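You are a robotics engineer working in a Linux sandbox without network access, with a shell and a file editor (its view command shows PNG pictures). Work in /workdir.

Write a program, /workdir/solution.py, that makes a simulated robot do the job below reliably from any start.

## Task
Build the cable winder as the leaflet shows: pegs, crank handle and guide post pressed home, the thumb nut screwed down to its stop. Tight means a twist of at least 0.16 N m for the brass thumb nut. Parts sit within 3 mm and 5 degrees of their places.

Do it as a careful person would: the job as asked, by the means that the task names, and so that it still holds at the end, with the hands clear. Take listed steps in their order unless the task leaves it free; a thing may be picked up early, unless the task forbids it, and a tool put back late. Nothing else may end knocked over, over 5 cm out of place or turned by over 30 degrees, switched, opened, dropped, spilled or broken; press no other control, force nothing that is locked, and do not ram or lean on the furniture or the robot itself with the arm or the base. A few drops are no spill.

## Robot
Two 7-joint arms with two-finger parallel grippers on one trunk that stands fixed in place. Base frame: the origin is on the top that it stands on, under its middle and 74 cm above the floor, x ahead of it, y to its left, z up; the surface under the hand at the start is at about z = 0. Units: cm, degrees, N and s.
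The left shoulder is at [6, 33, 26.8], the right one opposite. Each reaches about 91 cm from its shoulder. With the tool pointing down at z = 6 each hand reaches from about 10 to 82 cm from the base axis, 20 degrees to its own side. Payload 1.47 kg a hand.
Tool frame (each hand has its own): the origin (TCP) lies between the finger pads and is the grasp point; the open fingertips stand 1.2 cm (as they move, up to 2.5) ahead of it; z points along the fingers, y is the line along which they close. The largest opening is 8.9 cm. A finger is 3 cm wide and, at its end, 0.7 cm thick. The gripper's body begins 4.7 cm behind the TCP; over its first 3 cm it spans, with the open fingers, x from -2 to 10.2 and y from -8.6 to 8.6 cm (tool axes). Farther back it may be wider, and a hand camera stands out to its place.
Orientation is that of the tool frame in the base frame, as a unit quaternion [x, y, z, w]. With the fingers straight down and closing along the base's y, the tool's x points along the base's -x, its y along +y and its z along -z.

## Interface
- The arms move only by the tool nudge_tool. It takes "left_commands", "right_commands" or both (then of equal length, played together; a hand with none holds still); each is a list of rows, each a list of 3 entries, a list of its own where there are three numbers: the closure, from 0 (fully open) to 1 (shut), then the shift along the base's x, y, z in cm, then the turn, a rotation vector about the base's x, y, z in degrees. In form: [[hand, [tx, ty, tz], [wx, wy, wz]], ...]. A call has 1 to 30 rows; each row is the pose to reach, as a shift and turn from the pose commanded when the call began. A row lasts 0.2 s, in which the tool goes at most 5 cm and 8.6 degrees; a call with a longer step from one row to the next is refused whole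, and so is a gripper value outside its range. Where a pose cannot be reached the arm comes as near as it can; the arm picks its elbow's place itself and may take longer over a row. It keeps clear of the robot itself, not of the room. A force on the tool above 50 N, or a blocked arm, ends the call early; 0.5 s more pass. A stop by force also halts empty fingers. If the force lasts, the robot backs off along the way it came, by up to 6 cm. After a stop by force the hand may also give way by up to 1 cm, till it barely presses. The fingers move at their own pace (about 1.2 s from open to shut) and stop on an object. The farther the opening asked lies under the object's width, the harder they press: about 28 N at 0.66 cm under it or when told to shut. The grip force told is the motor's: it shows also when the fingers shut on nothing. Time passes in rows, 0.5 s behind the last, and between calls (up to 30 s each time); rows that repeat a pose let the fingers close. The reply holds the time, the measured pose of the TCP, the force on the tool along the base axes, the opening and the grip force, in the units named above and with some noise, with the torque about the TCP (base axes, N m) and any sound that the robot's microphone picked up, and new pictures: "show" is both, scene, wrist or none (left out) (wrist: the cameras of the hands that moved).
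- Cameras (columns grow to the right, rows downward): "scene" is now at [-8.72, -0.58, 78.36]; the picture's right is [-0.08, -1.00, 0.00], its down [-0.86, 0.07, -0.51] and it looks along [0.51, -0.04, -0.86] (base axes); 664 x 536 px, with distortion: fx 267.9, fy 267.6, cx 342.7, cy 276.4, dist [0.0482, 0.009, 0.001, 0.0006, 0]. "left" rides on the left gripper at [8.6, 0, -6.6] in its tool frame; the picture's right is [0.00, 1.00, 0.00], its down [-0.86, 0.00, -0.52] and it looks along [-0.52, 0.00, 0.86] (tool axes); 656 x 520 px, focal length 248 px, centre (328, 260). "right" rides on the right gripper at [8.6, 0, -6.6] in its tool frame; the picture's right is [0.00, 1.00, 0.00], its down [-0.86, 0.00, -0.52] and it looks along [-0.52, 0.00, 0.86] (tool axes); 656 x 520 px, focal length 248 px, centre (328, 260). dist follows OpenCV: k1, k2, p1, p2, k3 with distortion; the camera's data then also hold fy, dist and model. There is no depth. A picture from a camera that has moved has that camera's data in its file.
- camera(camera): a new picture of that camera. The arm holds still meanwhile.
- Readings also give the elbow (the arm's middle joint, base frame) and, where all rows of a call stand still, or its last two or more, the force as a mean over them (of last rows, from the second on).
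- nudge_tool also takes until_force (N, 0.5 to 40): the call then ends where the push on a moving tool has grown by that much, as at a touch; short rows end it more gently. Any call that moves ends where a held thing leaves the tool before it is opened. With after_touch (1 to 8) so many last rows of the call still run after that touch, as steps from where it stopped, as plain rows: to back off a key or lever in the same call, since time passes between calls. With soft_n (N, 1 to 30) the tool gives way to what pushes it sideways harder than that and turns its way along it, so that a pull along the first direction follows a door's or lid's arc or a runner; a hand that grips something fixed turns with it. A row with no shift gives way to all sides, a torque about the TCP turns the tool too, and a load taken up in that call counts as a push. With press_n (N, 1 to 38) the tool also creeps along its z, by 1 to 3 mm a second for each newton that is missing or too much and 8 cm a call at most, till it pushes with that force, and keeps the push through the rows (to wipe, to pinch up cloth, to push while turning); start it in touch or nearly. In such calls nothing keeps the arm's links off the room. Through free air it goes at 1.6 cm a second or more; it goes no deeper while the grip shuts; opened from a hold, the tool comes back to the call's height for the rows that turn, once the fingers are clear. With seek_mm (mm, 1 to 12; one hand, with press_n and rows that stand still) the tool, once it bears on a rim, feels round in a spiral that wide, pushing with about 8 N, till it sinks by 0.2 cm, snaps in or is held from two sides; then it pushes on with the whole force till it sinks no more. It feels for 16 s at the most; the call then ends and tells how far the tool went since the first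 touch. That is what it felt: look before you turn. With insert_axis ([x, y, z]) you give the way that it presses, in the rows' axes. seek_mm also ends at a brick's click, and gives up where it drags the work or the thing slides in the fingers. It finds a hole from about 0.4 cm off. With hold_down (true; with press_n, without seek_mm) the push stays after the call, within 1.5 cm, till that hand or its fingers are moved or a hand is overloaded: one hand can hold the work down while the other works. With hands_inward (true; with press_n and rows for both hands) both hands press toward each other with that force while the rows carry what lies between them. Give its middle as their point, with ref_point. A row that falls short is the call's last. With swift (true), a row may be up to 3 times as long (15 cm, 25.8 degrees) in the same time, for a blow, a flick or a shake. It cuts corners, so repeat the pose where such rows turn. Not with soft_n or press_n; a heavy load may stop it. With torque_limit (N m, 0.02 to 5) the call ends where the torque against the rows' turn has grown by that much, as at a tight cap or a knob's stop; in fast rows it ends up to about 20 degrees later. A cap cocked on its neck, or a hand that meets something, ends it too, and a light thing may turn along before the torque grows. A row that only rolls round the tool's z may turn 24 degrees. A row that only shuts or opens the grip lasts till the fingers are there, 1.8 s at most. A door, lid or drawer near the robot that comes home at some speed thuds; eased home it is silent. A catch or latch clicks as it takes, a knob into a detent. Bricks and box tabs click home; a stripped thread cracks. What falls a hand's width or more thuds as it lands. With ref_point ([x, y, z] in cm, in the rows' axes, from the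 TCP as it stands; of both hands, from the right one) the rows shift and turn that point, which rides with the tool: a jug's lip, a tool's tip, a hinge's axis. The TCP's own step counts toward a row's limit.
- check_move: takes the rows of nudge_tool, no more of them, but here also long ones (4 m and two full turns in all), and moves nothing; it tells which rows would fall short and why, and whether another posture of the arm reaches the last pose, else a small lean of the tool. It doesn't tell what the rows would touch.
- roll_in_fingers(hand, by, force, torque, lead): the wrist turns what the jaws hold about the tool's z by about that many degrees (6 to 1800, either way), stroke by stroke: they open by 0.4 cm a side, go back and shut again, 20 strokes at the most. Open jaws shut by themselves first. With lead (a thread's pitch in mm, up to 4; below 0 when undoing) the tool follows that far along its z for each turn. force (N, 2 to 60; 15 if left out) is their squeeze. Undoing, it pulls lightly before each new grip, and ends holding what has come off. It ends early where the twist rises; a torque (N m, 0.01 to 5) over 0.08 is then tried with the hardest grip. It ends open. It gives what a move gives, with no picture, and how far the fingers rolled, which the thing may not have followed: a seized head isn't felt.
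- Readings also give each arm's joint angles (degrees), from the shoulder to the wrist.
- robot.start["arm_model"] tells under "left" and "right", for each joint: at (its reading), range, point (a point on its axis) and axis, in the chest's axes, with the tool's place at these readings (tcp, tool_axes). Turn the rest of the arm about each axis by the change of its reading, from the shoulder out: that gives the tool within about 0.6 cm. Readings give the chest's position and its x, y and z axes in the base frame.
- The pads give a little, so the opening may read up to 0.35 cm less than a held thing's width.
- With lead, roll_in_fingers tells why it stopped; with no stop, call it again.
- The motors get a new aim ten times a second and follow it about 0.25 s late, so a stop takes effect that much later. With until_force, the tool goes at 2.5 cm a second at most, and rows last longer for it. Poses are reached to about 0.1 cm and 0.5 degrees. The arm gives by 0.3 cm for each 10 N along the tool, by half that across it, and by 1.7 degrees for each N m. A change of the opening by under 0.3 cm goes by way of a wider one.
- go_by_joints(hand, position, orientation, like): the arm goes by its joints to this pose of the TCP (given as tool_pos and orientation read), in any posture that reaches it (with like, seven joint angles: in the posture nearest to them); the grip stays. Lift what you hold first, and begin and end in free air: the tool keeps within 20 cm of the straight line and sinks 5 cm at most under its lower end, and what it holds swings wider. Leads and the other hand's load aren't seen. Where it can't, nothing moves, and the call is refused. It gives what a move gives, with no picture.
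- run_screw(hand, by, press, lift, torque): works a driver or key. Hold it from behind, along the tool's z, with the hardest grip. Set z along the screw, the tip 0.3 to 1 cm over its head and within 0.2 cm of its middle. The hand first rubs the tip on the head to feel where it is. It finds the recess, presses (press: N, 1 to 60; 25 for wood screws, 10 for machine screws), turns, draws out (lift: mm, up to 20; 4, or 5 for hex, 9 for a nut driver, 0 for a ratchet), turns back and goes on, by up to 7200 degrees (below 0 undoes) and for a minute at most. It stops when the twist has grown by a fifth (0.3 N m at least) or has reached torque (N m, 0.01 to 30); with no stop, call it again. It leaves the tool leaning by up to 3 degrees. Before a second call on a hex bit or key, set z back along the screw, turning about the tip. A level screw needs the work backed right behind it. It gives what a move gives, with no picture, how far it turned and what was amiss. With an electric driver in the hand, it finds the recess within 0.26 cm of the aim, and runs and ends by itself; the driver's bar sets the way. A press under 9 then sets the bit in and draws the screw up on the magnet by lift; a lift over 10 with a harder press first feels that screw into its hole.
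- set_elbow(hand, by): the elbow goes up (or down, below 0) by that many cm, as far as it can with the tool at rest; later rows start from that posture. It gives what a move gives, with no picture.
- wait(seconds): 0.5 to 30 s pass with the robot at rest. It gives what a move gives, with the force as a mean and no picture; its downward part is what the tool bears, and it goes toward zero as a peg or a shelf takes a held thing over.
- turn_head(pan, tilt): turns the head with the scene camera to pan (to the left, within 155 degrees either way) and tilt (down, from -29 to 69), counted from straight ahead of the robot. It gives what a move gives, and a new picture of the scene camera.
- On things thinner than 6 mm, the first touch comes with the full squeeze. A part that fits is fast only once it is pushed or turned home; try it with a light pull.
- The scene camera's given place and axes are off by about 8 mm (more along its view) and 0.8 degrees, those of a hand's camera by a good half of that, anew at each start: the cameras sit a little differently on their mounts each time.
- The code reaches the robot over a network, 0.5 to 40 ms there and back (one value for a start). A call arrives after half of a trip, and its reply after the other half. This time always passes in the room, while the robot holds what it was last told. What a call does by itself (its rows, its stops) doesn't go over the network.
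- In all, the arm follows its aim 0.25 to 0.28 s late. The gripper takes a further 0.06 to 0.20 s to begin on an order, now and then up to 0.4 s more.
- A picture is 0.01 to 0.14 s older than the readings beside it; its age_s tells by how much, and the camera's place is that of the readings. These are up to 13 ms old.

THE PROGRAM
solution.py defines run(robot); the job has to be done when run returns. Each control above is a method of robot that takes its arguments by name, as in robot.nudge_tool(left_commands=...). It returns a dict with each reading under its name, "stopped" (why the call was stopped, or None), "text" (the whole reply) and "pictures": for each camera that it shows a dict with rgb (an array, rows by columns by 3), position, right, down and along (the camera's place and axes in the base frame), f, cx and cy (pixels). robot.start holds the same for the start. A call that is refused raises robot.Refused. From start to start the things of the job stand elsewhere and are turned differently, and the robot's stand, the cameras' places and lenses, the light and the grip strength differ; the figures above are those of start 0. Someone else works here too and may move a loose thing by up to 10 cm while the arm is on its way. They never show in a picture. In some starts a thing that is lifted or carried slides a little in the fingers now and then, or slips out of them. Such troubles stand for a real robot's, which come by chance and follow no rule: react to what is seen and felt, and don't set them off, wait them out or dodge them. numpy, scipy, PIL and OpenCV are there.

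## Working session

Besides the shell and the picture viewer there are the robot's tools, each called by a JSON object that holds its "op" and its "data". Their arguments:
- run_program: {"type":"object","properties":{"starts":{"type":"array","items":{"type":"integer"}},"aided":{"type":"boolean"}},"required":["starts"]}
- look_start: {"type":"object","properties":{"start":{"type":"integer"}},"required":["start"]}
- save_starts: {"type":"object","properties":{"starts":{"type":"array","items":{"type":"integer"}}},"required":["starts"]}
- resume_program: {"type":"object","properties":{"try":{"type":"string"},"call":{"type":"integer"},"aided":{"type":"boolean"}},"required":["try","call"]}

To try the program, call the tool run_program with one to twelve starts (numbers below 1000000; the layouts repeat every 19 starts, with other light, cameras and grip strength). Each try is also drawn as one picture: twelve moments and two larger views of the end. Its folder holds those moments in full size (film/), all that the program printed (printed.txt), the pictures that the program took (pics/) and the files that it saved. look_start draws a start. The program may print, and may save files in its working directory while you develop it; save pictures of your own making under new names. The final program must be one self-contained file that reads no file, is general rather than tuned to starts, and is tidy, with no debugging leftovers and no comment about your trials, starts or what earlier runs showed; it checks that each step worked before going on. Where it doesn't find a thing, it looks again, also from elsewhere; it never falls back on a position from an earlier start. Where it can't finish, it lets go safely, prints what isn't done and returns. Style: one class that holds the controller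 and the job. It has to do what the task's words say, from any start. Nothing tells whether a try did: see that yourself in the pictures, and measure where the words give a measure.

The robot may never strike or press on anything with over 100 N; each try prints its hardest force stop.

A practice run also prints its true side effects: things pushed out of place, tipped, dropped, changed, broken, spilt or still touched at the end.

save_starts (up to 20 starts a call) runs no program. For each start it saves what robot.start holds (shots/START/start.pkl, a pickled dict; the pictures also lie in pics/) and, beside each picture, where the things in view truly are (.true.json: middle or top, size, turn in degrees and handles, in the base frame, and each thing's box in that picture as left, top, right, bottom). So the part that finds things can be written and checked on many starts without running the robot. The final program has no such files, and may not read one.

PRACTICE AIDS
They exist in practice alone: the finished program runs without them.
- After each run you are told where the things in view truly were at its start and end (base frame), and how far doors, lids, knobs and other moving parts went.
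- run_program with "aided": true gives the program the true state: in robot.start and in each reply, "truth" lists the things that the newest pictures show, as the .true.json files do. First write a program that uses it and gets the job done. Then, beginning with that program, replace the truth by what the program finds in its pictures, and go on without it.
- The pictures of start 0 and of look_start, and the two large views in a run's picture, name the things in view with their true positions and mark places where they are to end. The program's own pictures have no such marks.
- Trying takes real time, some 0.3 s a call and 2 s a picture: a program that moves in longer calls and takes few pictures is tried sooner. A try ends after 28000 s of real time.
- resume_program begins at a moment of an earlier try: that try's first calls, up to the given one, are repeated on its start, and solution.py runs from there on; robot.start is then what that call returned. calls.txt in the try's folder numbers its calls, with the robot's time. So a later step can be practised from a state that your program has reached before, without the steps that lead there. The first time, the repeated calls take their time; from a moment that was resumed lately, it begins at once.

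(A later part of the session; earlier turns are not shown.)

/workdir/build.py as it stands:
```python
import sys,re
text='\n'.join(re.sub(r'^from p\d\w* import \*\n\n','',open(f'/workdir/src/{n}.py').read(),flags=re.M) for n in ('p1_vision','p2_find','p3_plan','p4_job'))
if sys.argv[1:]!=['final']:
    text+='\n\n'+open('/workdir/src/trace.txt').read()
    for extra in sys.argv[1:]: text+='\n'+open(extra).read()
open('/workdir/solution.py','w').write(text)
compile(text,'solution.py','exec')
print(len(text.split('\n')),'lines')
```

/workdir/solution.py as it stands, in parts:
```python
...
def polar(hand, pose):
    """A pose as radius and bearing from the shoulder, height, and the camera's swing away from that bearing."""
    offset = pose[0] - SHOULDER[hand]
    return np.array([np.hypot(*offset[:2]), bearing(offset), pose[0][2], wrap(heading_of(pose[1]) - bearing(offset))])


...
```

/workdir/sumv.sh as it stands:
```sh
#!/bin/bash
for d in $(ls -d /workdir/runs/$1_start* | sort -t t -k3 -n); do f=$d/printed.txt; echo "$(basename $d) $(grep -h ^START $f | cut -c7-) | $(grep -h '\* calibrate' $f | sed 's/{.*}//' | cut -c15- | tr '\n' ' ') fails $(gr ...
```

{"op": "run_program", "data": {"starts": [218,300,301,302,303,304,305,306,307,308,309,310], "aided": true}}

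```text
start 218: the program ran to its end; ended at 60 s after 34 calls; force stops 0; side effects: none; picture: runs/038_start218/film.png
truly, at the start (base frame, cm): winder foot middle [12.9, 2.8, 5.8], turned -98.0 degrees; orange bearing ring middle [35.5, -12.2, 0.6], turned 77.0 degrees; blue disc middle [41.9, 5.2, 1.6], turned 29.0 degrees; yellow disc middle [29.4, 18.2, 1.3], turned 173.0 degrees; winding peg middle [29.5, -12.7, 2.7], turned 21.0 degrees; winding peg middle [48.6, -13.5, 2.7], turned -56.0 degrees; winding peg middle [49.0, -19.2, 2.7], turned -99.0 degrees; winding peg middle [11.1, -16.7, 2.7], turned 168.0 degrees; brass thumb nut middle [46.4, -31.4, 0.7], turned -82.0 degrees; red crank handle middle [17.2, -13.7, 2.7], turned -133.0 degrees; black guide post middle [23.1, -12.2, 3.6], turned -40.0 degrees; peg block middle [31.5, -24.5, 0.9], turned -90.0 degrees; cable winder leaflet middle [61.9, -8.8, 13.3], turned -89.0 degrees; light switch rocker middle [73.5, -47.0, 45.3], turned to 7.0 degrees (shut -7.0, open 7.0); black fuse cap middle [41.5, 28.5, 1.3], turned 90.0 degrees; ceramic fuse middle [42.8, 35.5, 2.0], turned 90.0 degrees
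truly, at the end (base frame, cm): winder foot middle [12.9, 2.8, 5.8], turned -98.0 degrees; orange bearing ring middle [35.5, -12.2, 0.6], turned 77.0 degrees; blue disc middle [41.9, 5.2, 1.6], turned 29.0 degrees; yellow disc middle [29.4, 18.2, 1.3], turned 173.0 degrees; winding peg middle [29.5, -12.7, 2.7], turned 21.0 degrees; winding peg middle [48.6, -13.5, 2.7], turned -56.0 degrees; winding peg middle [49.0, -19.2, 2.7], turned -99.0 degrees; winding peg middle [11.1, -16.7, 2.7], turned 168.0 degrees; brass thumb nut middle [46.4, -31.4, 0.7], turned -82.0 degrees; red crank handle middle [17.2, -13.7, 2.7], turned -133.0 degrees; black guide post middle [23.1, -12.2, 3.6], turned -40.0 degrees; black fuse cap middle [41.5, 28.5, 1.3], turned 90.0 degrees; green blanking plug middle [39.8, 42.0, 2.4], turned 90.0 degrees; ceramic fuse middle [42.8, 35.5, 2.0], turned 90.0 degrees; purple cell middle [43.9, 41.5, 3.5], turned -90.0 degrees; purple cell middle [47.7, 41.5, 3.5], turned 90.0 degrees
truly, parts that move: light switch rocker turns from -7 (shut) to 7 (open) degrees: 7 at the start, 7 to 7 on the way, 7 at the end
0.57 0.1 e47  
   34 t60 nudge l 1 [28.05, 31.07, 22.87] F [0.3, 0.5, 0.1] w 0.57 0.0 e47 show=wrist  
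  * calibrate True {'left': array([-0.49, -0.15,  0.46, -0.28, -0.3 , -0.18]), 'right': array([-0.29, -0.27,  0.33,  0.1 ,  0.18,  0.24])} n=rrrrllll ['0.90/4893']
  * find_winder True [13.27  5.12  0.  ] -98 ['0.91/1245']
  * is_seated ('ring', False, array([ 0.  ,  0.  , -0.05,  0.  ])) ['0.20/411']
  * take_stock missing []; block[ 31.54 -24.45  -0.  ] blue[41.96  5.16 -0.  ] yellow[29.42 18.19 -0.  ] ring[ 35.5  -12.21  -0.  ] nut[ 46.5  -31.38  -0.  ] post[ 23.15 -12.25   0.  ] handle[ 17.2  -13.76   0.  ] peg[ 11.16 -16.68  -0.  ] peg[ 48.63 -13.43   0.  ] peg[ 29.52 -12.72   0.  ] peg[ 49.01 -19.11   0.  ] ['0.31/346']
RESULT missing [] worst 0.13 foot median 0.07 n 12 t60
cpu 14

start 300: the program ran to its end; ended at 58 s after 34 calls; force stops 0; side effects: none; picture: runs/038_start300/film.png
truly, at the start (base frame, cm): winder foot middle [26.3, 2.1, 5.8], turned -89.0 degrees; orange bearing ring middle [15.6, -2.9, 0.6], turned 60.0 degrees; blue disc middle [9.8, 19.9, 1.6], turned 58.0 degrees; yellow disc middle [29.6, 20.6, 1.3], turned 115.0 degrees; winding peg middle [34.2, -6.8, 2.7], turned 165.0 degrees; winding peg middle [27.7, -29.8, 0.7], turned -179.0 degrees; winding peg middle [8.6, -18.7, 2.7], turned -176.0 degrees; winding peg middle [14.1, -15.4, 2.7], turned -161.0 degrees; brass thumb nut middle [35.8, -1.5, 0.7], turned 72.0 degrees; red crank handle middle [40.1, -18.8, 2.7], turned 42.0 degrees; black guide post middle [7.9, -5.0, 3.6], turned -58.0 degrees; cable winder leaflet middle [56.7, 2.8, 13.3], turned -90.0 degrees; peg block middle [26.5, -19.5, 0.9], turned -90.0 degrees; black fuse cap middle [36.5, 33.5, 1.3], turned 90.0 degrees; ceramic fuse middle [37.8, 40.5, 2.0], turned 90.0 degrees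; purple cell middle [38.9, 46.5, 3.5], turned -90.0 degrees
truly, at the end (base frame, cm): winder foot middle [26.3, 2.1, 5.8], turned -89.0 degrees; orange bearing ring middle [15.6, -2.9, 0.6], turned 60.0 degrees; blue disc middle [9.8, 19.9, 1.6], turned 58.0 degrees; yellow disc middle [29.6, 20.6, 1.3], turned 115.0 degrees; winding peg middle [34.2, -6.8, 2.7], turned 165.0 degrees; winding peg middle [27.7, -29.8, 0.7], turned -179.0 degrees; winding peg middle [8.6, -18.7, 2.7], turned -176.0 degrees; winding peg middle [14.1, -15.4, 2.7], turned -161.0 degrees; brass thumb nut middle [35.8, -1.5, 0.7], turned 72.0 degrees; red crank handle middle [40.1, -18.8, 2.7], turned 42.0 degrees; black guide post middle [7.9, -5.0, 3.6], turned -58.0 degrees; black fuse cap middle [36.5, 33.5, 1.3], turned 90.0 degrees; ceramic fuse middle [37.8, 40.5, 2.0], turned 90.0 degrees; green blanking plug middle [34.8, 47.0, 2.4], turned 90.0 degrees; purple cell middle [38.9, 46.5, 3.5], turned -90.0 degrees; purple cell middle [42.7, 46.5, 3.5], turned 90.0 degrees
-0.5, -0.3] w 0.65 0.1 e49  
   34 t58 nudge l 1 [27.99, 31.04, 23.01] F [-0.2, -0.9, -0.1] w 0.65 0.1 e49 show=wrist  
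  * calibrate True {'left': array([-0.21, -0.04,  0.6 , -0.35, -0.31,  0.08]), 'right': array([-0.29, -0.32,  0.17,  0.44, -0.05, -0.12])} n=rrrrllll ['0.91/5812']
  * find_winder True [26.26  4.48  0.  ] -89 ['0.88/1413']
  * is_seated ('ring', False, array([0.01, 0.01, 0.04, 0.  ])) ['0.19/449']
  * take_stock missing []; block[ 26.52 -19.49  -0.  ] blue[ 9.83 19.92 -0.  ] yellow[29.59 20.54  0.  ] ring[15.64 -2.87 -0.  ] nut[35.77 -1.56 -0.  ] post[ 7.93 -4.99  0.  ] handle[ 40.14 -18.84   0.  ] peg[ 14.12 -15.48   0.  ] peg[  8.57 -18.73   0.  ] peg[34.25 -6.88  0.  ] peg[ 27.73 -27.15   0.7 ] ['0.15/152']
RESULT missing [] worst 0.10 peg median 0.06 n 12 t58
cpu 35

start 301: the program ran to its end; ended at 59 s after 34 calls; force stops 0; side effects: none; picture: runs/038_start301/film.png
truly, at the start (base frame, cm): winder foot middle [16.9, 3.4, 5.8], turned 152.0 degrees; orange bearing ring middle [30.1, 1.6, 0.6], turned 88.0 degrees; blue disc middle [23.4, 23.4, 1.6], turned 171.0 degrees; yellow disc middle [38.0, 14.8, 1.3], turned -89.0 degrees; winding peg middle [8.5, -19.3, 2.7], turned -56.0 degrees; winding peg middle [38.1, -2.2, 2.7], turned -8.0 degrees; winding peg middle [42.6, -28.6, 2.7], turned 89.0 degrees; winding peg middle [13.5, -27.2, 2.7], turned 49.0 degrees; brass thumb nut middle [33.2, -6.5, 0.7], turned -126.0 degrees; red crank handle middle [37.5, -23.3, 2.7], turned -179.0 degrees; black guide post middle [34.4, -0.2, 3.6], turned -3.0 degrees; cable winder leaflet middle [55.3, -4.0, 13.3], turned -92.0 degrees; peg block middle [26.5, -19.5, 0.9], turned -90.0 degrees; black fuse cap middle [36.5, 33.5, 1.3], turned 90.0 degrees; ceramic fuse middle [37.8, 40.5, 2.0], turned 90.0 degrees; purple cell middle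 [42.7, 46.5, 3.5], turned 90.0 degrees
truly, at the end (base frame, cm): winder foot middle [16.9, 3.4, 5.8], turned 152.0 degrees; orange bearing ring middle [30.1, 1.6, 0.6], turned 88.0 degrees; blue disc middle [23.4, 23.4, 1.6], turned 171.0 degrees; yellow disc middle [38.0, 14.8, 1.3], turned -89.0 degrees; winding peg middle [8.5, -19.3, 2.7], turned -56.0 degrees; winding peg middle [38.1, -2.2, 2.7], turned -8.0 degrees; winding peg middle [42.6, -28.6, 2.7], turned 89.0 degrees; winding peg middle [13.5, -27.2, 2.7], turned 49.0 degrees; brass thumb nut middle [33.2, -6.5, 0.7], turned -126.0 degrees; red crank handle middle [37.5, -23.3, 2.7], turned -179.0 degrees; black guide post middle [34.4, -0.2, 3.6], turned -3.0 degrees; black fuse cap middle [36.5, 33.5, 1.3], turned 90.0 degrees; ceramic fuse middle [37.8, 40.5, 2.0], turned 90.0 degrees; green blanking plug middle [34.8, 47.0, 2.4], turned 90.0 degrees; purple cell middle [38.9, 46.5, 3.5], turned -90.0 degrees; purple cell middle [42.7, 46.5, 3.5], turned 90.0 degrees
.1, -0.3] w 0.54 0.0 e48  
   34 t59 nudge l 1 [28.05, 29.43, 22.98] F [-0.2, 0.6, 0.6] w 0.54 0.0 e48 show=wrist  
  * calibrate True {'left': array([-0.14, -0.08,  0.08,  0.02, -0.18,  0.4 ]), 'right': array([ 0.08, -0.01,  0.19,  0.25, -0.08,  0.17])} n=rrrrllll ['0.89/5499']
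  * find_winder True [19.02  2.28  0.  ] 152 ['0.89/1227']
  * is_seated ('ring', False, array([ 0.  ,  0.  , -0.18,  0.  ])) ['0.16/429']
  * take_stock missing []; block[ 26.51 -19.48  -0.  ] blue[23.35 23.37 -0.  ] yellow[38.   14.79  0.  ] ring[30.09  1.57 -0.  ] nut[33.18 -6.55 -0.  ] post[34.43 -0.24  0.  ] handle[ 37.52 -23.28   0.  ] peg[ 13.49 -27.19   0.  ] peg[  8.42 -19.29   0.  ] peg[38.1  -2.21  0.  ] peg[ 42.61 -28.66   0.  ] ['0.33/293']
RESULT missing [] worst 0.08 peg median 0.04 n 12 t59
cpu 15

start 302: the program ran to its end; ended at 59 s after 34 calls; force stops 0; side effects: none; picture: runs/038_start302/film.png
truly, at the start (base frame, cm): winder foot middle [30.2, -0.7, 5.8], turned -162.0 degrees; orange bearing ring middle [31.5, 14.5, 0.6], turned 67.0 degrees; blue disc middle [12.5, 17.1, 1.6], turned 75.0 degrees; yellow disc middle [35.9, 23.9, 1.3], turned -85.0 degrees; winding peg middle [39.9, -12.0, 2.7], turned 17.0 degrees; winding peg middle [26.6, -30.0, 2.7], turned 139.0 degrees; winding peg middle [49.8, -23.8, 2.7], turned 106.0 degrees; winding peg middle [33.1, -9.9, 0.7], turned 1.0 degrees; brass thumb nut middle [44.4, -3.8, 0.7], turned -95.0 degrees; red crank handle middle [16.5, -18.1, 2.7], turned -90.0 degrees; black guide post middle [15.4, -21.8, 3.6], turned -178.0 degrees; cable winder leaflet middle [61.3, 6.1, 13.3], turned -95.0 degrees; peg block middle [31.5, -19.5, 0.9], turned -90.0 degrees; black fuse cap middle [41.5, 33.5, 1.3], turned 90.0 degrees; ceramic fuse middle [42.8, 40.5, 2.0], turned 90.0 degrees
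truly, at the end (base frame, cm): winder foot middle [30.2, -0.7, 5.8], turned -162.0 degrees; orange bearing ring middle [31.5, 14.5, 0.6], turned 67.0 degrees; blue disc middle [12.5, 17.1, 1.6], turned 75.0 degrees; yellow disc middle [35.9, 23.9, 1.3], turned -85.0 degrees; winding peg middle [39.9, -12.0, 2.7], turned 17.0 degrees; winding peg middle [26.6, -30.0, 2.7], turned 139.0 degrees; winding peg middle [49.8, -23.8, 2.7], turned 106.0 degrees; winding peg middle [33.1, -9.9, 0.7], turned 1.0 degrees; brass thumb nut middle [44.4, -3.8, 0.7], turned -95.0 degrees; red crank handle middle [16.5, -18.1, 2.7], turned -90.0 degrees; black guide post middle [15.4, -21.8, 3.6], turned -178.0 degrees; black fuse cap middle [41.5, 33.5, 1.3], turned 90.0 degrees; ceramic fuse middle [42.8, 40.5, 2.0], turned 90.0 degrees; green blanking plug middle [39.8, 47.0, 2.4], turned 90.0 degrees; purple cell middle [43.9, 46.5, 3.5], turned -90.0 degrees; purple cell middle [47.7, 46.5, 3.5], turned 90.0 degrees
] w 0.56 0.1 e49  
   34 t59 nudge l 1 [27.99, 24.98, 23.08] F [-0.1, -0.4, 0.5] w 0.56 0.1 e49 show=wrist  
  * calibrate True {'left': array([ 0.49, -0.39, -1.06, -0.22,  0.24,  0.16]), 'right': array([-0.66, -0.51,  0.24,  0.17,  0.36, -0.15])} n=rrrrllll ['0.90/5362']
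  * find_winder True [32.51  0.02  0.  ] -162 ['0.91/1210']
  * is_seated ('ring', False, array([-0.  , -0.  ,  0.23,  0.  ])) ['0.15/410']
  * take_stock missing []; block[ 31.52 -19.46  -0.  ] blue[12.45 17.14 -0.  ] yellow[35.9  23.95  0.  ] ring[31.46 14.55 -0.  ] nut[44.47 -3.81 -0.  ] post[ 15.4  -21.75   0.  ] handle[ 16.48 -18.07  -0.  ] peg[ 26.58 -30.02   0.  ] peg[ 39.92 -11.95   0.  ] peg[ 49.79 -23.84   0.  ] peg[ 33.19 -12.48   0.7 ] ['0.40/219']
RESULT missing [] worst 0.07 nut median 0.05 n 12 t59
cpu 33

start 303: the program ran to its end; ended at 61 s after 34 calls; force stops 0; side effects: none; picture: runs/038_start303/film.png
truly, at the start (base frame, cm): winder foot middle [30.6, -4.4, 5.8], turned -2.0 degrees; orange bearing ring middle [43.5, -10.4, 0.6], turned 83.0 degrees; blue disc middle [24.8, 11.0, 1.6], turned 161.0 degrees; yellow disc middle [38.0, 12.3, 1.3], turned -19.0 degrees; winding peg middle [46.9, -5.3, 2.7], turned -84.0 degrees; winding peg middle [27.9, -12.7, 2.7], turned -55.0 degrees; winding peg middle [18.2, -19.2, 2.7], turned 177.0 degrees; winding peg middle [46.1, -31.2, 2.7], turned 125.0 degrees; brass thumb nut middle [37.4, -14.0, 0.7], turned 65.0 degrees; red crank handle middle [28.9, -24.4, 3.5], turned 105.0 degrees; black guide post middle [31.6, -12.6, 3.6], turned 14.0 degrees; peg block middle [31.5, -24.5, 0.9], turned -90.0 degrees; cable winder leaflet middle [62.2, -2.2, 13.3], turned -88.0 degrees; black fuse cap middle [41.5, 28.5, 1.3], turned 90.0 degrees; ceramic fuse middle [42.8, 35.5, 2.0], turned 90.0 degrees; purple cell middle [43.9, 41.5, 3.5], turned -90.0 degrees
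truly, at the end (base frame, cm): winder foot middle [30.6, -4.4, 5.8], turned -2.0 degrees; orange bearing ring middle [43.5, -10.4, 0.6], turned 83.0 degrees; blue disc middle [24.8, 11.0, 1.6], turned 161.0 degrees; yellow disc middle [38.0, 12.3, 1.3], turned -19.0 degrees; winding peg middle [46.9, -5.3, 2.7], turned -84.0 degrees; winding peg middle [27.9, -12.7, 2.7], turned -55.0 degrees; winding peg middle [18.2, -19.2, 2.7], turned 177.0 degrees; winding peg middle [46.1, -31.2, 2.7], turned 125.0 degrees; brass thumb nut middle [37.4, -14.0, 0.7], turned 65.0 degrees; red crank handle middle [28.9, -24.4, 3.5], turned 105.0 degrees; black guide post middle [31.6, -12.6, 3.6], turned 14.0 degrees; black fuse cap middle [41.5, 28.5, 1.3], turned 90.0 degrees; ceramic fuse middle [42.8, 35.5, 2.0], turned 90.0 degrees; green blanking plug middle [39.8, 42.0, 2.4], turned 90.0 degrees; purple cell middle [43.9, 41.5, 3.5], turned -90.0 degrees; purple cell middle [47.7, 41.5, 3.5], turned 90.0 degrees
] w 0.51 0.2 e50  
   34 t60 nudge l 1 [27.82, 22.07, 23.0] F [-0.3, 0.1, 0.4] w 0.51 0.0 e50 show=wrist  
  * calibrate True {'left': array([ 0.06, -0.48, -0.88,  0.59, -0.27,  0.57]), 'right': array([-0.73,  0.15,  0.07, -0.15,  0.3 ,  0.03])} n=rrrrllll ['0.85/5440']
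  * find_winder True [28.2  -4.35  0.  ] -2 ['0.76/1331']
  * is_seated ('ring', False, array([-0.  , -0.  ,  0.12,  0.  ])) ['0.15/477']
  * take_stock missing []; block[ 31.52 -24.52  -0.  ] blue[24.82 10.92 -0.  ] yellow[38.01 12.3   0.  ] ring[ 43.51 -10.42  -0.  ] nut[ 37.38 -13.99  -0.  ] post[ 31.54 -12.62   0.  ] peg[ 18.18 -19.26   0.  ] peg[ 27.9  -12.74   0.  ] peg[46.86 -5.35  0.  ] peg[ 46.15 -31.21   0.  ] handle[ 28.95 -24.45   0.85] ['0.24/276']
RESULT missing [] worst 0.09 blue median 0.06 n 12 t60
cpu 15

start 304: the program ran to its end; ended at 59 s after 35 calls; force stops 0; side effects: none; picture: runs/038_start304/film.png
truly, at the start (base frame, cm): winder foot middle [32.9, -4.5, 5.8], turned -105.0 degrees; orange bearing ring middle [21.5, 5.0, 0.6], turned -130.0 degrees; blue disc middle [18.6, 13.9, 1.6], turned 94.0 degrees; yellow disc middle [33.5, 13.2, 1.3], turned -67.0 degrees; winding peg middle [15.9, -20.3, 2.7], turned 177.0 degrees; winding peg middle [39.0, -16.5, 2.7], turned 4.0 degrees; winding peg middle [21.9, -21.5, 2.7], turned -85.0 degrees; winding peg middle [19.5, -30.3, 2.7], turned 29.0 degrees; brass thumb nut middle [28.7, 25.9, 0.7], turned 137.0 degrees; red crank handle middle [39.2, -31.5, 2.7], turned 130.0 degrees; black guide post middle [14.7, -5.5, 3.6], turned 97.0 degrees; peg block middle [31.5, -24.5, 0.9], turned -90.0 degrees; black fuse cap middle [41.5, 28.5, 1.3], turned 90.0 degrees; cable winder leaflet middle [61.3, -5.7, 13.3], turned -89.0 degrees; ceramic fuse middle [42.8, 35.5, 2.0], turned 90.0 degrees
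truly, at the end (base frame, cm): winder foot middle [32.9, -4.5, 5.8], turned -105.0 degrees; orange bearing ring middle [21.5, 5.0, 0.6], turned -130.0 degrees; blue disc middle [18.6, 13.9, 1.6], turned 94.0 degrees; yellow disc middle [33.5, 13.2, 1.3], turned -67.0 degrees; winding peg middle [15.9, -20.3, 2.7], turned 177.0 degrees; winding peg middle [39.0, -16.5, 2.7], turned 4.0 degrees; winding peg middle [21.9, -21.5, 2.7], turned -85.0 degrees; winding peg middle [19.5, -30.3, 2.7], turned 29.0 degrees; brass thumb nut middle [28.7, 25.9, 0.7], turned 137.0 degrees; red crank handle middle [39.2, -31.5, 2.7], turned 130.0 degrees; black guide post middle [14.7, -5.5, 3.6], turned 97.0 degrees; black fuse cap middle [41.5, 28.5, 1.3], turned 90.0 degrees; ceramic fuse middle [42.8, 35.5, 2.0], turned 90.0 degrees; green blanking plug middle [39.8, 42.0, 2.4], turned 90.0 degrees; purple cell middle [43.9, 41.5, 3.5], turned -90.0 degrees; purple cell middle [47.7, 41.5, 3.5], turned 90.0 degrees
] w 0.58 0.0 e53  
   35 t59 nudge l 1 [27.99, 18.99, 23.09] F [0.0, -0.2, -0.4] w 0.58 0.1 e52 show=wrist  
  * calibrate True {'left': array([-0.12, -0.31, -0.11, -0.13,  0.04,  0.17]), 'right': array([-0.44, -0.08,  0.18, -0.16,  0.23, -0.35])} n=rrrrllll ['0.89/5563']
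  * find_winder True [33.55 -2.17  0.  ] -105 ['0.84/1314']
  * is_seated ('ring', False, array([ 0.  ,  0.  , -0.07,  0.  ])) ['0.19/388']
  * take_stock missing []; block[ 31.53 -24.53  -0.  ] blue[18.54 13.88 -0.  ] yellow[33.47 13.2   0.  ] ring[21.53  4.92 -0.  ] nut[28.64 25.93  0.  ] post[14.71 -5.55  0.  ] handle[ 39.27 -31.59   0.  ] peg[ 21.89 -21.55   0.  ] peg[ 15.9  -20.39   0.  ] peg[ 39.   -16.57   0.  ] peg[ 19.53 -30.33   0.  ] ['0.32/108']
RESULT missing [] worst 0.11 handle median 0.06 n 12 t59
cpu 15

start 305: the program ran to its end; ended at 60 s after 34 calls; force stops 0; side effects: none; picture: runs/038_start305/film.png
truly, at the start (base frame, cm): winder foot middle [22.6, -1.8, 5.8], turned -97.0 degrees; orange bearing ring middle [34.1, 7.3, 0.6], turned 159.0 degrees; blue disc middle [18.8, 15.5, 1.6], turned 9.0 degrees; yellow disc middle [42.1, 17.7, 1.3], turned -140.0 degrees; winding peg middle [14.3, -22.8, 2.7], turned 157.0 degrees; winding peg middle [43.1, -17.7, 2.7], turned -173.0 degrees; winding peg middle [28.8, -13.1, 2.7], turned 119.0 degrees; winding peg middle [24.2, -33.8, 2.7], turned -85.0 degrees; brass thumb nut middle [47.4, -11.5, 0.7], turned -162.0 degrees; red crank handle middle [45.2, -30.3, 2.7], turned -128.0 degrees; black guide post middle [42.1, -11.6, 3.6], turned -120.0 degrees; cable winder leaflet middle [62.4, -4.0, 13.3], turned -90.0 degrees; peg block middle [31.5, -24.5, 0.9], turned -90.0 degrees; black fuse cap middle [41.5, 28.5, 1.3], turned 90.0 degrees; ceramic fuse middle [42.8, 35.5, 2.0], turned 90.0 degrees; purple cell middle [43.9, 41.5, 3.5], turned -90.0 degrees
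truly, at the end (base frame, cm): winder foot middle [22.6, -1.8, 5.8], turned -97.0 degrees; orange bearing ring middle [34.1, 7.3, 0.6], turned 159.0 degrees; blue disc middle [18.8, 15.5, 1.6], turned 9.0 degrees; yellow disc middle [42.1, 17.7, 1.3], turned -140.0 degrees; winding peg middle [14.3, -22.8, 2.7], turned 157.0 degrees; winding peg middle [43.1, -17.7, 2.7], turned -173.0 degrees; winding peg middle [28.8, -13.1, 2.7], turned 119.0 degrees; winding peg middle [24.2, -33.8, 2.7], turned -85.0 degrees; brass thumb nut middle [47.4, -11.5, 0.7], turned -162.0 degrees; red crank handle middle [45.2, -30.3, 2.7], turned -128.0 degrees; black guide post middle [42.1, -11.6, 3.6], turned -120.0 degrees; black fuse cap middle [41.5, 28.5, 1.3], turned 90.0 degrees; ceramic fuse middle [42.8, 35.5, 2.0], turned 90.0 degrees; green blanking plug middle [39.8, 42.0, 2.4], turned 90.0 degrees; purple cell middle [43.9, 41.5, 3.5], turned -90.0 degrees; purple cell middle [47.7, 41.5, 3.5], turned 90.0 degrees
w 0.65 0.1 e50  
   34 t60 nudge l 1 [28.05, 21.57, 23.12] F [0.1, -0.6, 0.0] w 0.65 0.1 e50 show=wrist  
  * calibrate True {'left': array([ 0.56, -0.  , -0.07,  0.31, -0.25,  0.19]), 'right': array([ 0.23, -0.29, -0.21, -0.09, -0.06, -0.27])} n=rrrrllll ['0.88/5749']
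  * find_winder True [22.79  0.56  0.  ] -98 ['0.86/1309']
  * is_seated ('ring', False, array([ 0.01, -0.  , -0.15,  0.  ])) ['0.16/467']
  * take_stock missing []; block[ 31.44 -24.49  -0.  ] blue[18.69 15.53 -0.  ] yellow[42.03 17.72  0.  ] ring[34.06  7.33 -0.  ] nut[ 47.35 -11.54  -0.  ] post[ 42.04 -11.62   0.  ] handle[ 45.21 -30.28  -0.  ] peg[ 24.15 -33.84   0.  ] peg[ 28.71 -13.12   0.  ] peg[ 14.23 -22.82   0.  ] peg[ 43.   -17.75   0.  ] ['0.17/177']
RESULT missing [] worst 0.15 foot median 0.07 n 12 t60
cpu 16

start 306: the program ran to its end; ended at 59 s after 34 calls; force stops 0; side effects: none; picture: runs/038_start306/film.png
truly, at the start (base frame, cm): winder foot middle [12.8, -2.8, 5.8], turned 93.0 degrees; orange bearing ring middle [30.5, 1.6, 0.6], turned 98.0 degrees; blue disc middle [14.9, 18.6, 1.6], turned 145.0 degrees; yellow disc middle [35.4, 21.9, 1.3], turned 103.0 degrees; winding peg middle [44.5, -18.7, 2.7], turned 133.0 degrees; winding peg middle [26.4, 5.7, 2.7], turned -148.0 degrees; winding peg middle [25.7, 22.7, 2.7], turned -40.0 degrees; winding peg middle [39.9, 2.1, 2.7], turned 31.0 degrees; brass thumb nut middle [24.7, -34.4, 0.7], turned -103.0 degrees; red crank handle middle [34.7, -22.9, 2.7], turned 141.0 degrees; black guide post middle [37.2, -4.9, 3.6], turned -104.0 degrees; cable winder leaflet middle [56.1, 6.0, 13.3], turned -91.0 degrees; peg block middle [26.5, -19.5, 0.9], turned -90.0 degrees; black fuse cap middle [36.5, 33.5, 1.3], turned 90.0 degrees; ceramic fuse middle [37.8, 40.5, 2.0], turned 90.0 degrees
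truly, at the end (base frame, cm): winder foot middle [12.8, -2.8, 5.8], turned 93.0 degrees; orange bearing ring middle [30.5, 1.6, 0.6], turned 98.0 degrees; blue disc middle [14.9, 18.6, 1.6], turned 145.0 degrees; yellow disc middle [35.4, 21.9, 1.3], turned 103.0 degrees; winding peg middle [44.5, -18.7, 2.7], turned 133.0 degrees; winding peg middle [26.4, 5.7, 2.7], turned -148.0 degrees; winding peg middle [25.7, 22.7, 2.7], turned -40.0 degrees; winding peg middle [39.9, 2.1, 2.7], turned 31.0 degrees; brass thumb nut middle [24.7, -34.4, 0.7], turned -103.0 degrees; red crank handle middle [34.7, -22.9, 2.7], turned 141.0 degrees; black guide post middle [37.2, -4.9, 3.6], turned -104.0 degrees; black fuse cap middle [36.5, 33.5, 1.3], turned 90.0 degrees; green blanking plug middle [34.8, 47.0, 2.4], turned 90.0 degrees; purple cell middle [38.9, 46.5, 3.5], turned -90.0 degrees; cable winder leaflet middle [56.1, 6.0, 13.3], turned -91.0 degrees; purple cell middle [42.7, 46.5, 3.5], turned 90.0 degrees
, -0.3, 0.3] w 0.63 0.1 e52  
   34 t59 nudge l 1 [28.05, 21.05, 23.04] F [0.0, 0.0, -0.6] w 0.63 0.1 e52 show=wrist  
  * calibrate True {'left': array([-0.91,  0.03,  0.87,  0.23,  0.52,  0.59]), 'right': array([-0.19, -0.48,  0.14, -0.21, -0.32, -0.09])} n=rrrrllll ['0.89/5490']
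  * find_winder True [12.88 -5.16  0.  ] 93 ['0.82/1223']
  * is_seated ('ring', False, array([ 0.  ,  0.  , -0.02,  0.  ])) ['0.16/435']
  * take_stock missing []; block[ 26.51 -19.5   -0.  ] blue[14.88 18.54 -0.  ] yellow[35.37 21.96  0.  ] ring[30.45  1.57 -0.  ] nut[ 24.69 -34.35  -0.  ] post[37.23 -4.94  0.  ] handle[ 34.75 -22.97   0.  ] peg[25.65 22.69  0.  ] peg[26.31  5.71  0.  ] peg[39.86  2.06  0.  ] peg[ 44.51 -18.75   0.  ] ['0.09/295']
RESULT missing [] worst 0.11 foot median 0.05 n 12 t59
cpu 14

start 307: the program ran to its end; ended at 71 s after 37 calls; force stops 0; side effects: none; picture: runs/038_start307/film.png
truly, at the start (base frame, cm): winder foot middle [23.4, 1.5, 5.8], turned 176.0 degrees; orange bearing ring middle [43.0, -0.2, 0.6], turned 53.0 degrees; blue disc middle [16.6, 17.3, 1.6], turned 7.0 degrees; yellow disc middle [35.9, 23.0, 1.3], turned -115.0 degrees; winding peg middle [9.8, -10.9, 2.7], turned -130.0 degrees; winding peg middle [34.3, -3.1, 2.7], turned -18.0 degrees; winding peg middle [15.2, -9.5, 2.7], turned 14.0 degrees; winding peg middle [28.5, 9.7, 2.7], turned -58.0 degrees; brass thumb nut middle [40.0, -26.2, 0.7], turned 173.0 degrees; red crank handle middle [44.3, -14.7, 2.7], turned 132.0 degrees; black guide post middle [29.7, -25.8, 0.9], turned -7.0 degrees; cable winder leaflet middle [57.4, 1.0, 13.3], turned -90.0 degrees; light switch rocker middle [68.5, -42.0, 45.3], turned to 7.0 degrees (shut -7.0, open 7.0); peg block middle [30.9, -14.9, 0.9], turned -87.0 degrees; black fuse cap middle [36.5, 33.5, 1.3], turned 90.0 degrees
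truly, at the end (base frame, cm): winder foot middle [23.4, 1.5, 5.8], turned 176.0 degrees; orange bearing ring middle [43.0, -0.2, 0.6], turned 53.0 degrees; blue disc middle [16.6, 17.3, 1.6], turned 7.0 degrees; yellow disc middle [35.9, 23.0, 1.3], turned -115.0 degrees; winding peg middle [9.8, -10.9, 2.7], turned -130.0 degrees; winding peg middle [34.3, -3.1, 2.7], turned -18.0 degrees; winding peg middle [15.2, -9.5, 2.7], turned 14.0 degrees; winding peg middle [28.5, 9.7, 2.7], turned -58.0 degrees; brass thumb nut middle [40.0, -26.2, 0.7], turned 173.0 degrees; red crank handle middle [44.3, -14.7, 2.7], turned 132.0 degrees; black guide post middle [29.7, -25.8, 0.9], turned -7.0 degrees; black fuse cap middle [36.5, 33.5, 1.3], turned 90.0 degrees; ceramic fuse middle [37.8, 40.5, 2.0], turned 90.0 degrees; green blanking plug middle [34.8, 47.0, 2.4], turned 90.0 degrees; purple cell middle [38.9, 46.5, 3.5], turned -90.0 degrees; purple cell middle [42.7, 46.5, 3.5], turned 90.0 degrees
truly, parts that move: light switch rocker turns from -7 (shut) to 7 (open) degrees: 7 at the start, 7 to 7 on the way, 7 at the end
1, 0.4, 0.1] w 0.55 0.2 e47  
   37 t71 nudge l 1 [28.0, 27.98, 23.06] F [-0.8, 0.1, -0.1] w 0.55 0.0 e47 show=wrist  
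  * calibrate True {'left': array([-0.7 ,  0.08,  0.7 ,  0.74, -0.05, -0.03]), 'right': array([ 0.06, -0.11, -0.25,  0.11, -0.15,  0.  ])} n=rrrrllll ['0.91/5986']
  * find_winder True [25.86  1.28  0.  ] 176 ['0.90/1484']
  * is_seated ('ring', False, array([0.  , 0.  , 0.01, 0.  ])) ['0.17/496']
  * take_stock missing []; block[ 30.91 -14.97  -0.  ] blue[16.62 17.19 -0.  ] yellow[35.89 22.94  0.  ] ring[43.03 -0.29 -0.  ] nut[ 39.96 -26.2    0.  ] handle[ 44.28 -14.79   0.  ] peg[  9.81 -10.98   0.  ] peg[15.18 -9.54  0.  ] peg[28.52  9.67  0.  ] peg[34.28 -3.16  0.  ] post[ 29.87 -22.38   0.69] ['0.26/334']
RESULT missing [] worst 0.12 post median 0.07 n 12 t71
cpu 21

start 308: the program ran to its end; ended at 59 s after 34 calls; force stops 0; side effects: none; picture: runs/038_start308/film.png
truly, at the start (base frame, cm): winder foot middle [25.1, 1.1, 5.8], turned -100.0 degrees; orange bearing ring middle [46.2, 2.9, 0.6], turned -130.0 degrees; blue disc middle [26.1, 23.3, 1.6], turned 0.0 degrees; yellow disc middle [43.4, 13.3, 1.3], turned 123.0 degrees; winding peg middle [36.8, -3.4, 2.7], turned 94.0 degrees; winding peg middle [23.2, -36.9, 2.7], turned -179.0 degrees; winding peg middle [43.4, -4.6, 2.7], turned 159.0 degrees; winding peg middle [13.1, -8.9, 2.7], turned -87.0 degrees; brass thumb nut middle [17.8, -12.9, 0.7], turned 176.0 degrees; red crank handle middle [13.2, -15.4, 2.7], turned -4.0 degrees; black guide post middle [45.8, -24.6, 3.6], turned -134.0 degrees; peg block middle [31.5, -19.5, 0.9], turned -90.0 degrees; black fuse cap middle [41.5, 33.5, 1.3], turned 90.0 degrees; cable winder leaflet middle [62.3, 0.7, 13.3], turned -92.0 degrees; ceramic fuse middle [42.8, 40.5, 2.0], turned 90.0 degrees
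truly, at the end (base frame, cm): winder foot middle [25.1, 1.1, 5.8], turned -100.0 degrees; orange bearing ring middle [46.2, 2.9, 0.6], turned -130.0 degrees; blue disc middle [26.1, 23.3, 1.6], turned 0.0 degrees; yellow disc middle [43.4, 13.3, 1.3], turned 123.0 degrees; winding peg middle [36.8, -3.4, 2.7], turned 94.0 degrees; winding peg middle [23.2, -36.9, 2.7], turned -179.0 degrees; winding peg middle [43.4, -4.6, 2.7], turned 159.0 degrees; winding peg middle [13.1, -8.9, 2.7], turned -87.0 degrees; brass thumb nut middle [17.8, -12.9, 0.7], turned 176.0 degrees; red crank handle middle [13.2, -15.4, 2.7], turned -4.0 degrees; black guide post middle [45.8, -24.6, 3.6], turned -134.0 degrees; black fuse cap middle [41.5, 33.5, 1.3], turned 90.0 degrees; ceramic fuse middle [42.8, 40.5, 2.0], turned 90.0 degrees; green blanking plug middle [39.8, 47.0, 2.4], turned 90.0 degrees; purple cell middle [43.9, 46.5, 3.5], turned -90.0 degrees; purple cell middle [47.7, 46.5, 3.5], turned 90.0 degrees
, 1.2] w 0.53 0.1 e51  
   34 t59 nudge l 1 [28.05, 24.44, 22.98] F [-0.6, 0.7, -0.1] w 0.53 0.0 e51 show=wrist  
  * calibrate True {'left': array([-0.22,  0.39,  0.36,  0.19,  0.28, -0.19]), 'right': array([ 0.19,  0.33,  0.02, -0.23,  0.39, -0.  ])} n=rrrrllll ['0.87/5236']
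  * find_winder True [25.56  3.46  0.  ] -100 ['0.86/1463']
  * is_seated ('ring', False, array([ 0.  ,  0.  , -0.23,  0.  ])) ['0.16/371']
  * take_stock missing []; block[ 31.58 -19.48  -0.  ] blue[26.17 23.31 -0.  ] yellow[43.47 13.37  0.  ] ring[46.3   2.89 -0.  ] nut[ 17.86 -12.93  -0.  ] post[ 45.92 -24.56   0.  ] handle[ 13.28 -15.43   0.  ] peg[13.07 -8.88  0.  ] peg[43.43 -4.57  0.  ] peg[36.88 -3.43  0.  ] peg[ 23.2  -36.95  -0.  ] ['0.12/454']
RESULT missing [] worst 0.12 post median 0.08 n 12 t59
cpu 88

start 309: the program ran to its end; ended at 70 s after 38 calls; force stops 0; side effects: none; picture: runs/038_start309/film.png
truly, at the start (base frame, cm): winder foot middle [21.0, -36.2, 5.8], turned 180.0 degrees; orange bearing ring middle [36.6, -41.6, 0.6], turned -46.0 degrees; blue disc middle [14.5, -17.8, 1.6], turned -147.0 degrees; yellow disc middle [33.0, -13.9, 1.3], turned -179.0 degrees; winding peg middle [35.0, -21.6, 2.7], turned 160.0 degrees; winding peg middle [39.1, -36.1, 2.7], turned -45.0 degrees; winding peg middle [9.7, -59.7, 2.7], turned -35.0 degrees; winding peg middle [35.8, -29.9, 2.7], turned 9.0 degrees; brass thumb nut middle [45.7, -45.7, 0.7], turned 129.0 degrees; red crank handle middle [48.2, -33.3, 2.7], turned 176.0 degrees; black guide post middle [18.4, -44.8, 3.6], turned -148.0 degrees; black fuse cap middle [41.5, -1.5, 1.3], turned 90.0 degrees; ceramic fuse middle [42.8, 5.5, 2.0], turned 90.0 degrees; purple cell middle [47.7, 11.5, 3.5], turned 90.0 degrees; purple cell middle [43.9, 11.5, 3.5], turned -90.0 degrees; green blanking plug middle [39.8, 12.0, 2.4], turned 90.0 degrees
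truly, at the end (base frame, cm): winder foot middle [21.0, -36.2, 5.8], turned 180.0 degrees; orange bearing ring middle [36.6, -41.6, 0.6], turned -46.0 degrees; blue disc middle [14.5, -17.8, 1.6], turned -147.0 degrees; yellow disc middle [33.0, -13.9, 1.3], turned -179.0 degrees; winding peg middle [35.0, -21.6, 2.7], turned 160.0 degrees; winding peg middle [39.1, -36.1, 2.7], turned -45.0 degrees; winding peg middle [9.7, -59.7, 2.7], turned -35.0 degrees; winding peg middle [35.8, -29.9, 2.7], turned 9.0 degrees; brass thumb nut middle [45.7, -45.7, 0.7], turned 129.0 degrees; red crank handle middle [48.2, -33.3, 2.7], turned 176.0 degrees; black guide post middle [18.4, -44.8, 3.6], turned -148.0 degrees; black fuse cap middle [41.5, -1.5, 1.3], turned 90.0 degrees; ceramic fuse middle [42.8, 5.5, 2.0], turned 90.0 degrees; peg block middle [31.5, -54.5, 0.9], turned -90.0 degrees; green blanking plug middle [39.8, 12.0, 2.4], turned 90.0 degrees; purple cell middle [43.9, 11.5, 3.5], turned -90.0 degrees
56  
   38 t70 nudge l 1 [28.05, -8.0, 22.95] F [0.9, -0.5, -0.1] w 0.7 0.1 e56 show=wrist  
  * calibrate True {'left': array([ 0.26,  0.35,  0.27,  0.11, -0.09,  0.13]), 'right': array([-0.2 ,  0.19, -0.05, -0.09, -0.28,  0.03])} n=rrrrllll ['0.89/5385']
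  * find_winder True [ 23.36 -36.21   0.  ] -180 ['0.81/1195']
  * is_seated ('ring', False, array([ 0.01,  0.  , -0.12,  0.  ])) ['0.17/420']
  * take_stock missing []; block[ 31.53 -54.48  -0.  ] blue[ 14.54 -17.81  -0.  ] yellow[ 32.96 -13.9    0.  ] ring[ 36.55 -41.61  -0.  ] nut[ 45.65 -45.68  -0.  ] post[ 18.39 -44.85   0.  ] handle[ 48.26 -33.31   0.  ] peg[  9.73 -59.77   0.  ] peg[ 35.   -21.67   0.  ] peg[ 39.09 -36.19   0.  ] peg[ 35.73 -29.91   0.  ] ['0.23/357']
RESULT missing [] worst 0.10 foot median 0.06 n 12 t70
cpu 16

start 310: the program ran to its end; ended at 59 s after 34 calls; force stops 0; side effects: none; picture: runs/038_start310/film.png
truly, at the start (base frame, cm): winder foot middle [25.6, 2.2, 5.8], turned 130.0 degrees; orange bearing ring middle [43.3, -1.3, 0.6], turned -176.0 degrees; blue disc middle [27.5, 24.4, 1.6], turned 161.0 degrees; yellow disc middle [41.8, 23.7, 1.3], turned -98.0 degrees; winding peg middle [39.3, -8.4, 2.7], turned -41.0 degrees; winding peg middle [43.8, -9.6, 2.7], turned 138.0 degrees; winding peg middle [37.3, -0.4, 2.7], turned 111.0 degrees; winding peg middle [41.6, -26.8, 2.7], turned 161.0 degrees; brass thumb nut middle [41.0, 10.7, 0.7], turned 171.0 degrees; red crank handle middle [47.8, -15.0, 2.7], turned -100.0 degrees; black guide post middle [22.9, -10.8, 3.6], turned 76.0 degrees; black fuse cap middle [41.5, 33.5, 1.3], turned 90.0 degrees; peg block middle [31.5, -19.5, 0.9], turned -90.0 degrees; ceramic fuse middle [42.8, 40.5, 2.0], turned 90.0 degrees; cable winder leaflet middle [62.6, -1.0, 13.3], turned -92.0 degrees; purple cell middle [43.9, 46.5, 3.5], turned -90.0 degrees
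truly, at the end (base frame, cm): winder foot middle [25.6, 2.2, 5.8], turned 130.0 degrees; orange bearing ring middle [43.3, -1.3, 0.6], turned -176.0 degrees; blue disc middle [27.5, 24.4, 1.6], turned 161.0 degrees; yellow disc middle [41.8, 23.7, 1.3], turned -98.0 degrees; winding peg middle [39.3, -8.4, 2.7], turned -41.0 degrees; winding peg middle [43.8, -9.6, 2.7], turned 138.0 degrees; winding peg middle [37.3, -0.4, 2.7], turned 111.0 degrees; winding peg middle [41.6, -26.8, 2.7], turned 161.0 degrees; brass thumb nut middle [41.0, 10.7, 0.7], turned 171.0 degrees; red crank handle middle [47.8, -15.0, 2.7], turned -100.0 degrees; black guide post middle [22.9, -10.8, 3.6], turned 76.0 degrees; black fuse cap middle [41.5, 33.5, 1.3], turned 90.0 degrees; ceramic fuse middle [42.8, 40.5, 2.0], turned 90.0 degrees; green blanking plug middle [39.8, 47.0, 2.4], turned 90.0 degrees; purple cell middle [43.9, 46.5, 3.5], turned -90.0 degrees; purple cell middle [47.7, 46.5, 3.5], turned 90.0 degrees
 -0.5, 0.1] w 0.56 0.1 e48  
   34 t59 nudge l 1 [27.96, 30.14, 23.12] F [-0.2, -0.2, 0.4] w 0.56 0.1 e48 show=wrist  
  * calibrate True {'left': array([-0.1 ,  0.31,  0.04,  0.14, -0.16,  0.21]), 'right': array([ 0.28,  0.  , -0.3 ,  0.16, -0.11, -0.17])} n=rrrrllll ['0.88/5274']
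  * find_winder True [27.07  0.32  0.  ] 130 ['0.83/1398']
  * is_seated ('ring', False, array([-0.  ,  0.  , -0.06,  0.  ])) ['0.15/482']
  * take_stock missing []; block[ 31.45 -19.49  -0.  ] blue[27.42 24.34 -0.  ] yellow[41.73 23.75  0.  ] ring[43.19 -1.36 -0.  ] nut[40.94 10.7  -0.  ] post[ 22.81 -10.86   0.  ] handle[ 47.78 -15.03   0.  ] peg[37.25 -0.49  0.  ] peg[39.21 -8.5   0.  ] peg[43.77 -9.61  0.  ] peg[ 41.57 -26.83   0.  ] ['0.37/194']
RESULT missing [] worst 0.13 peg median 0.09 n 12 t59
cpu 15
```

```bash
cd /workdir; ./sumv.sh 038
```

```text
038_start218 right swing -177 wound 153 left swing -139 wound -140 | True  n=rrrrllll ['0.90/4893']  fails 0 RESULT missing [] worst 0.13 foot median 0.07 n 12 t60 
038_start300 right swing 156 wound 140 left swing -145 wound -141 | True  n=rrrrllll ['0.91/5812']  fails 0 RESULT missing [] worst 0.10 peg median 0.06 n 12 t58 
038_start301 right swing 169 wound 139 left swing -151 wound -150 | True  n=rrrrllll ['0.89/5499']  fails 0 RESULT missing [] worst 0.08 peg median 0.04 n 12 t59 
038_start302 right swing 166 wound 139 left swing -141 wound -141 | True  n=rrrrllll ['0.90/5362']  fails 0 RESULT missing [] worst 0.07 nut median 0.05 n 12 t59 
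038_start303 right swing -175 wound 156 left swing -142 wound -142 | True  n=rrrrllll ['0.85/5440']  fails 0 RESULT missing [] worst 0.09 blue median 0.06 n 12 t60 
038_start304 right swing 156 wound 138 left swing -149 wound -140 | True  n=rrrrllll ['0.89/5563']  fails 0 RESULT missing [] worst 0.11 handle median 0.06 n 12 t59 
038_start305 right swing 167 wound 139 left swing -148 wound -148 | True  n=rrrrllll ['0.88/5749']  fails 0 RESULT missing [] worst 0.15 foot median 0.07 n 12 t60 
038_start306 right swing 167 wound 132 left swing -146 wound -138 | True  n=rrrrllll ['0.89/5490']  fails 0 RESULT missing [] worst 0.11 foot median 0.05 n 12 t59 
038_start307 right swing -165 wound -150 left swing -138 wound -139 | True  n=rrrrllll ['0.91/5986']  fails 0 RESULT missing [] worst 0.12 post median 0.07 n 12 t71 
038_start308 right swing 165 wound 139 left swing -149 wound -139 | True  n=rrrrllll ['0.87/5236']  fails 0 RESULT missing [] worst 0.12 post median 0.08 n 12 t59 
038_start309 right swing -91 wound -91 left swing -136 wound -134 | True  n=rrrrllll ['0.89/5385']  fails 0 RESULT missing [] worst 0.10 foot median 0.06 n 12 t70 
038_start310 right swing 148 wound 139 left swing -160 wound -155 | True  n=rrrrllll ['0.88/5274']  fails 0 RESULT missing [] worst 0.13 peg median 0.09 n 12 t59 
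```

```bash
cd /workdir && python3 build.py final && cp solution.py v/solution_039.py && rm -rf src_039 && cp -r src src_039 && cat > src/oldwind.txt <<'E'
_arc=arc
def arc(hand,start,end,wound): return _arc(hand,start,end,polar(hand,start)[3])
E
python3 build.py src/survey.txt src/oldwind.txt
```

```text
1647 lines
1743 lines
```

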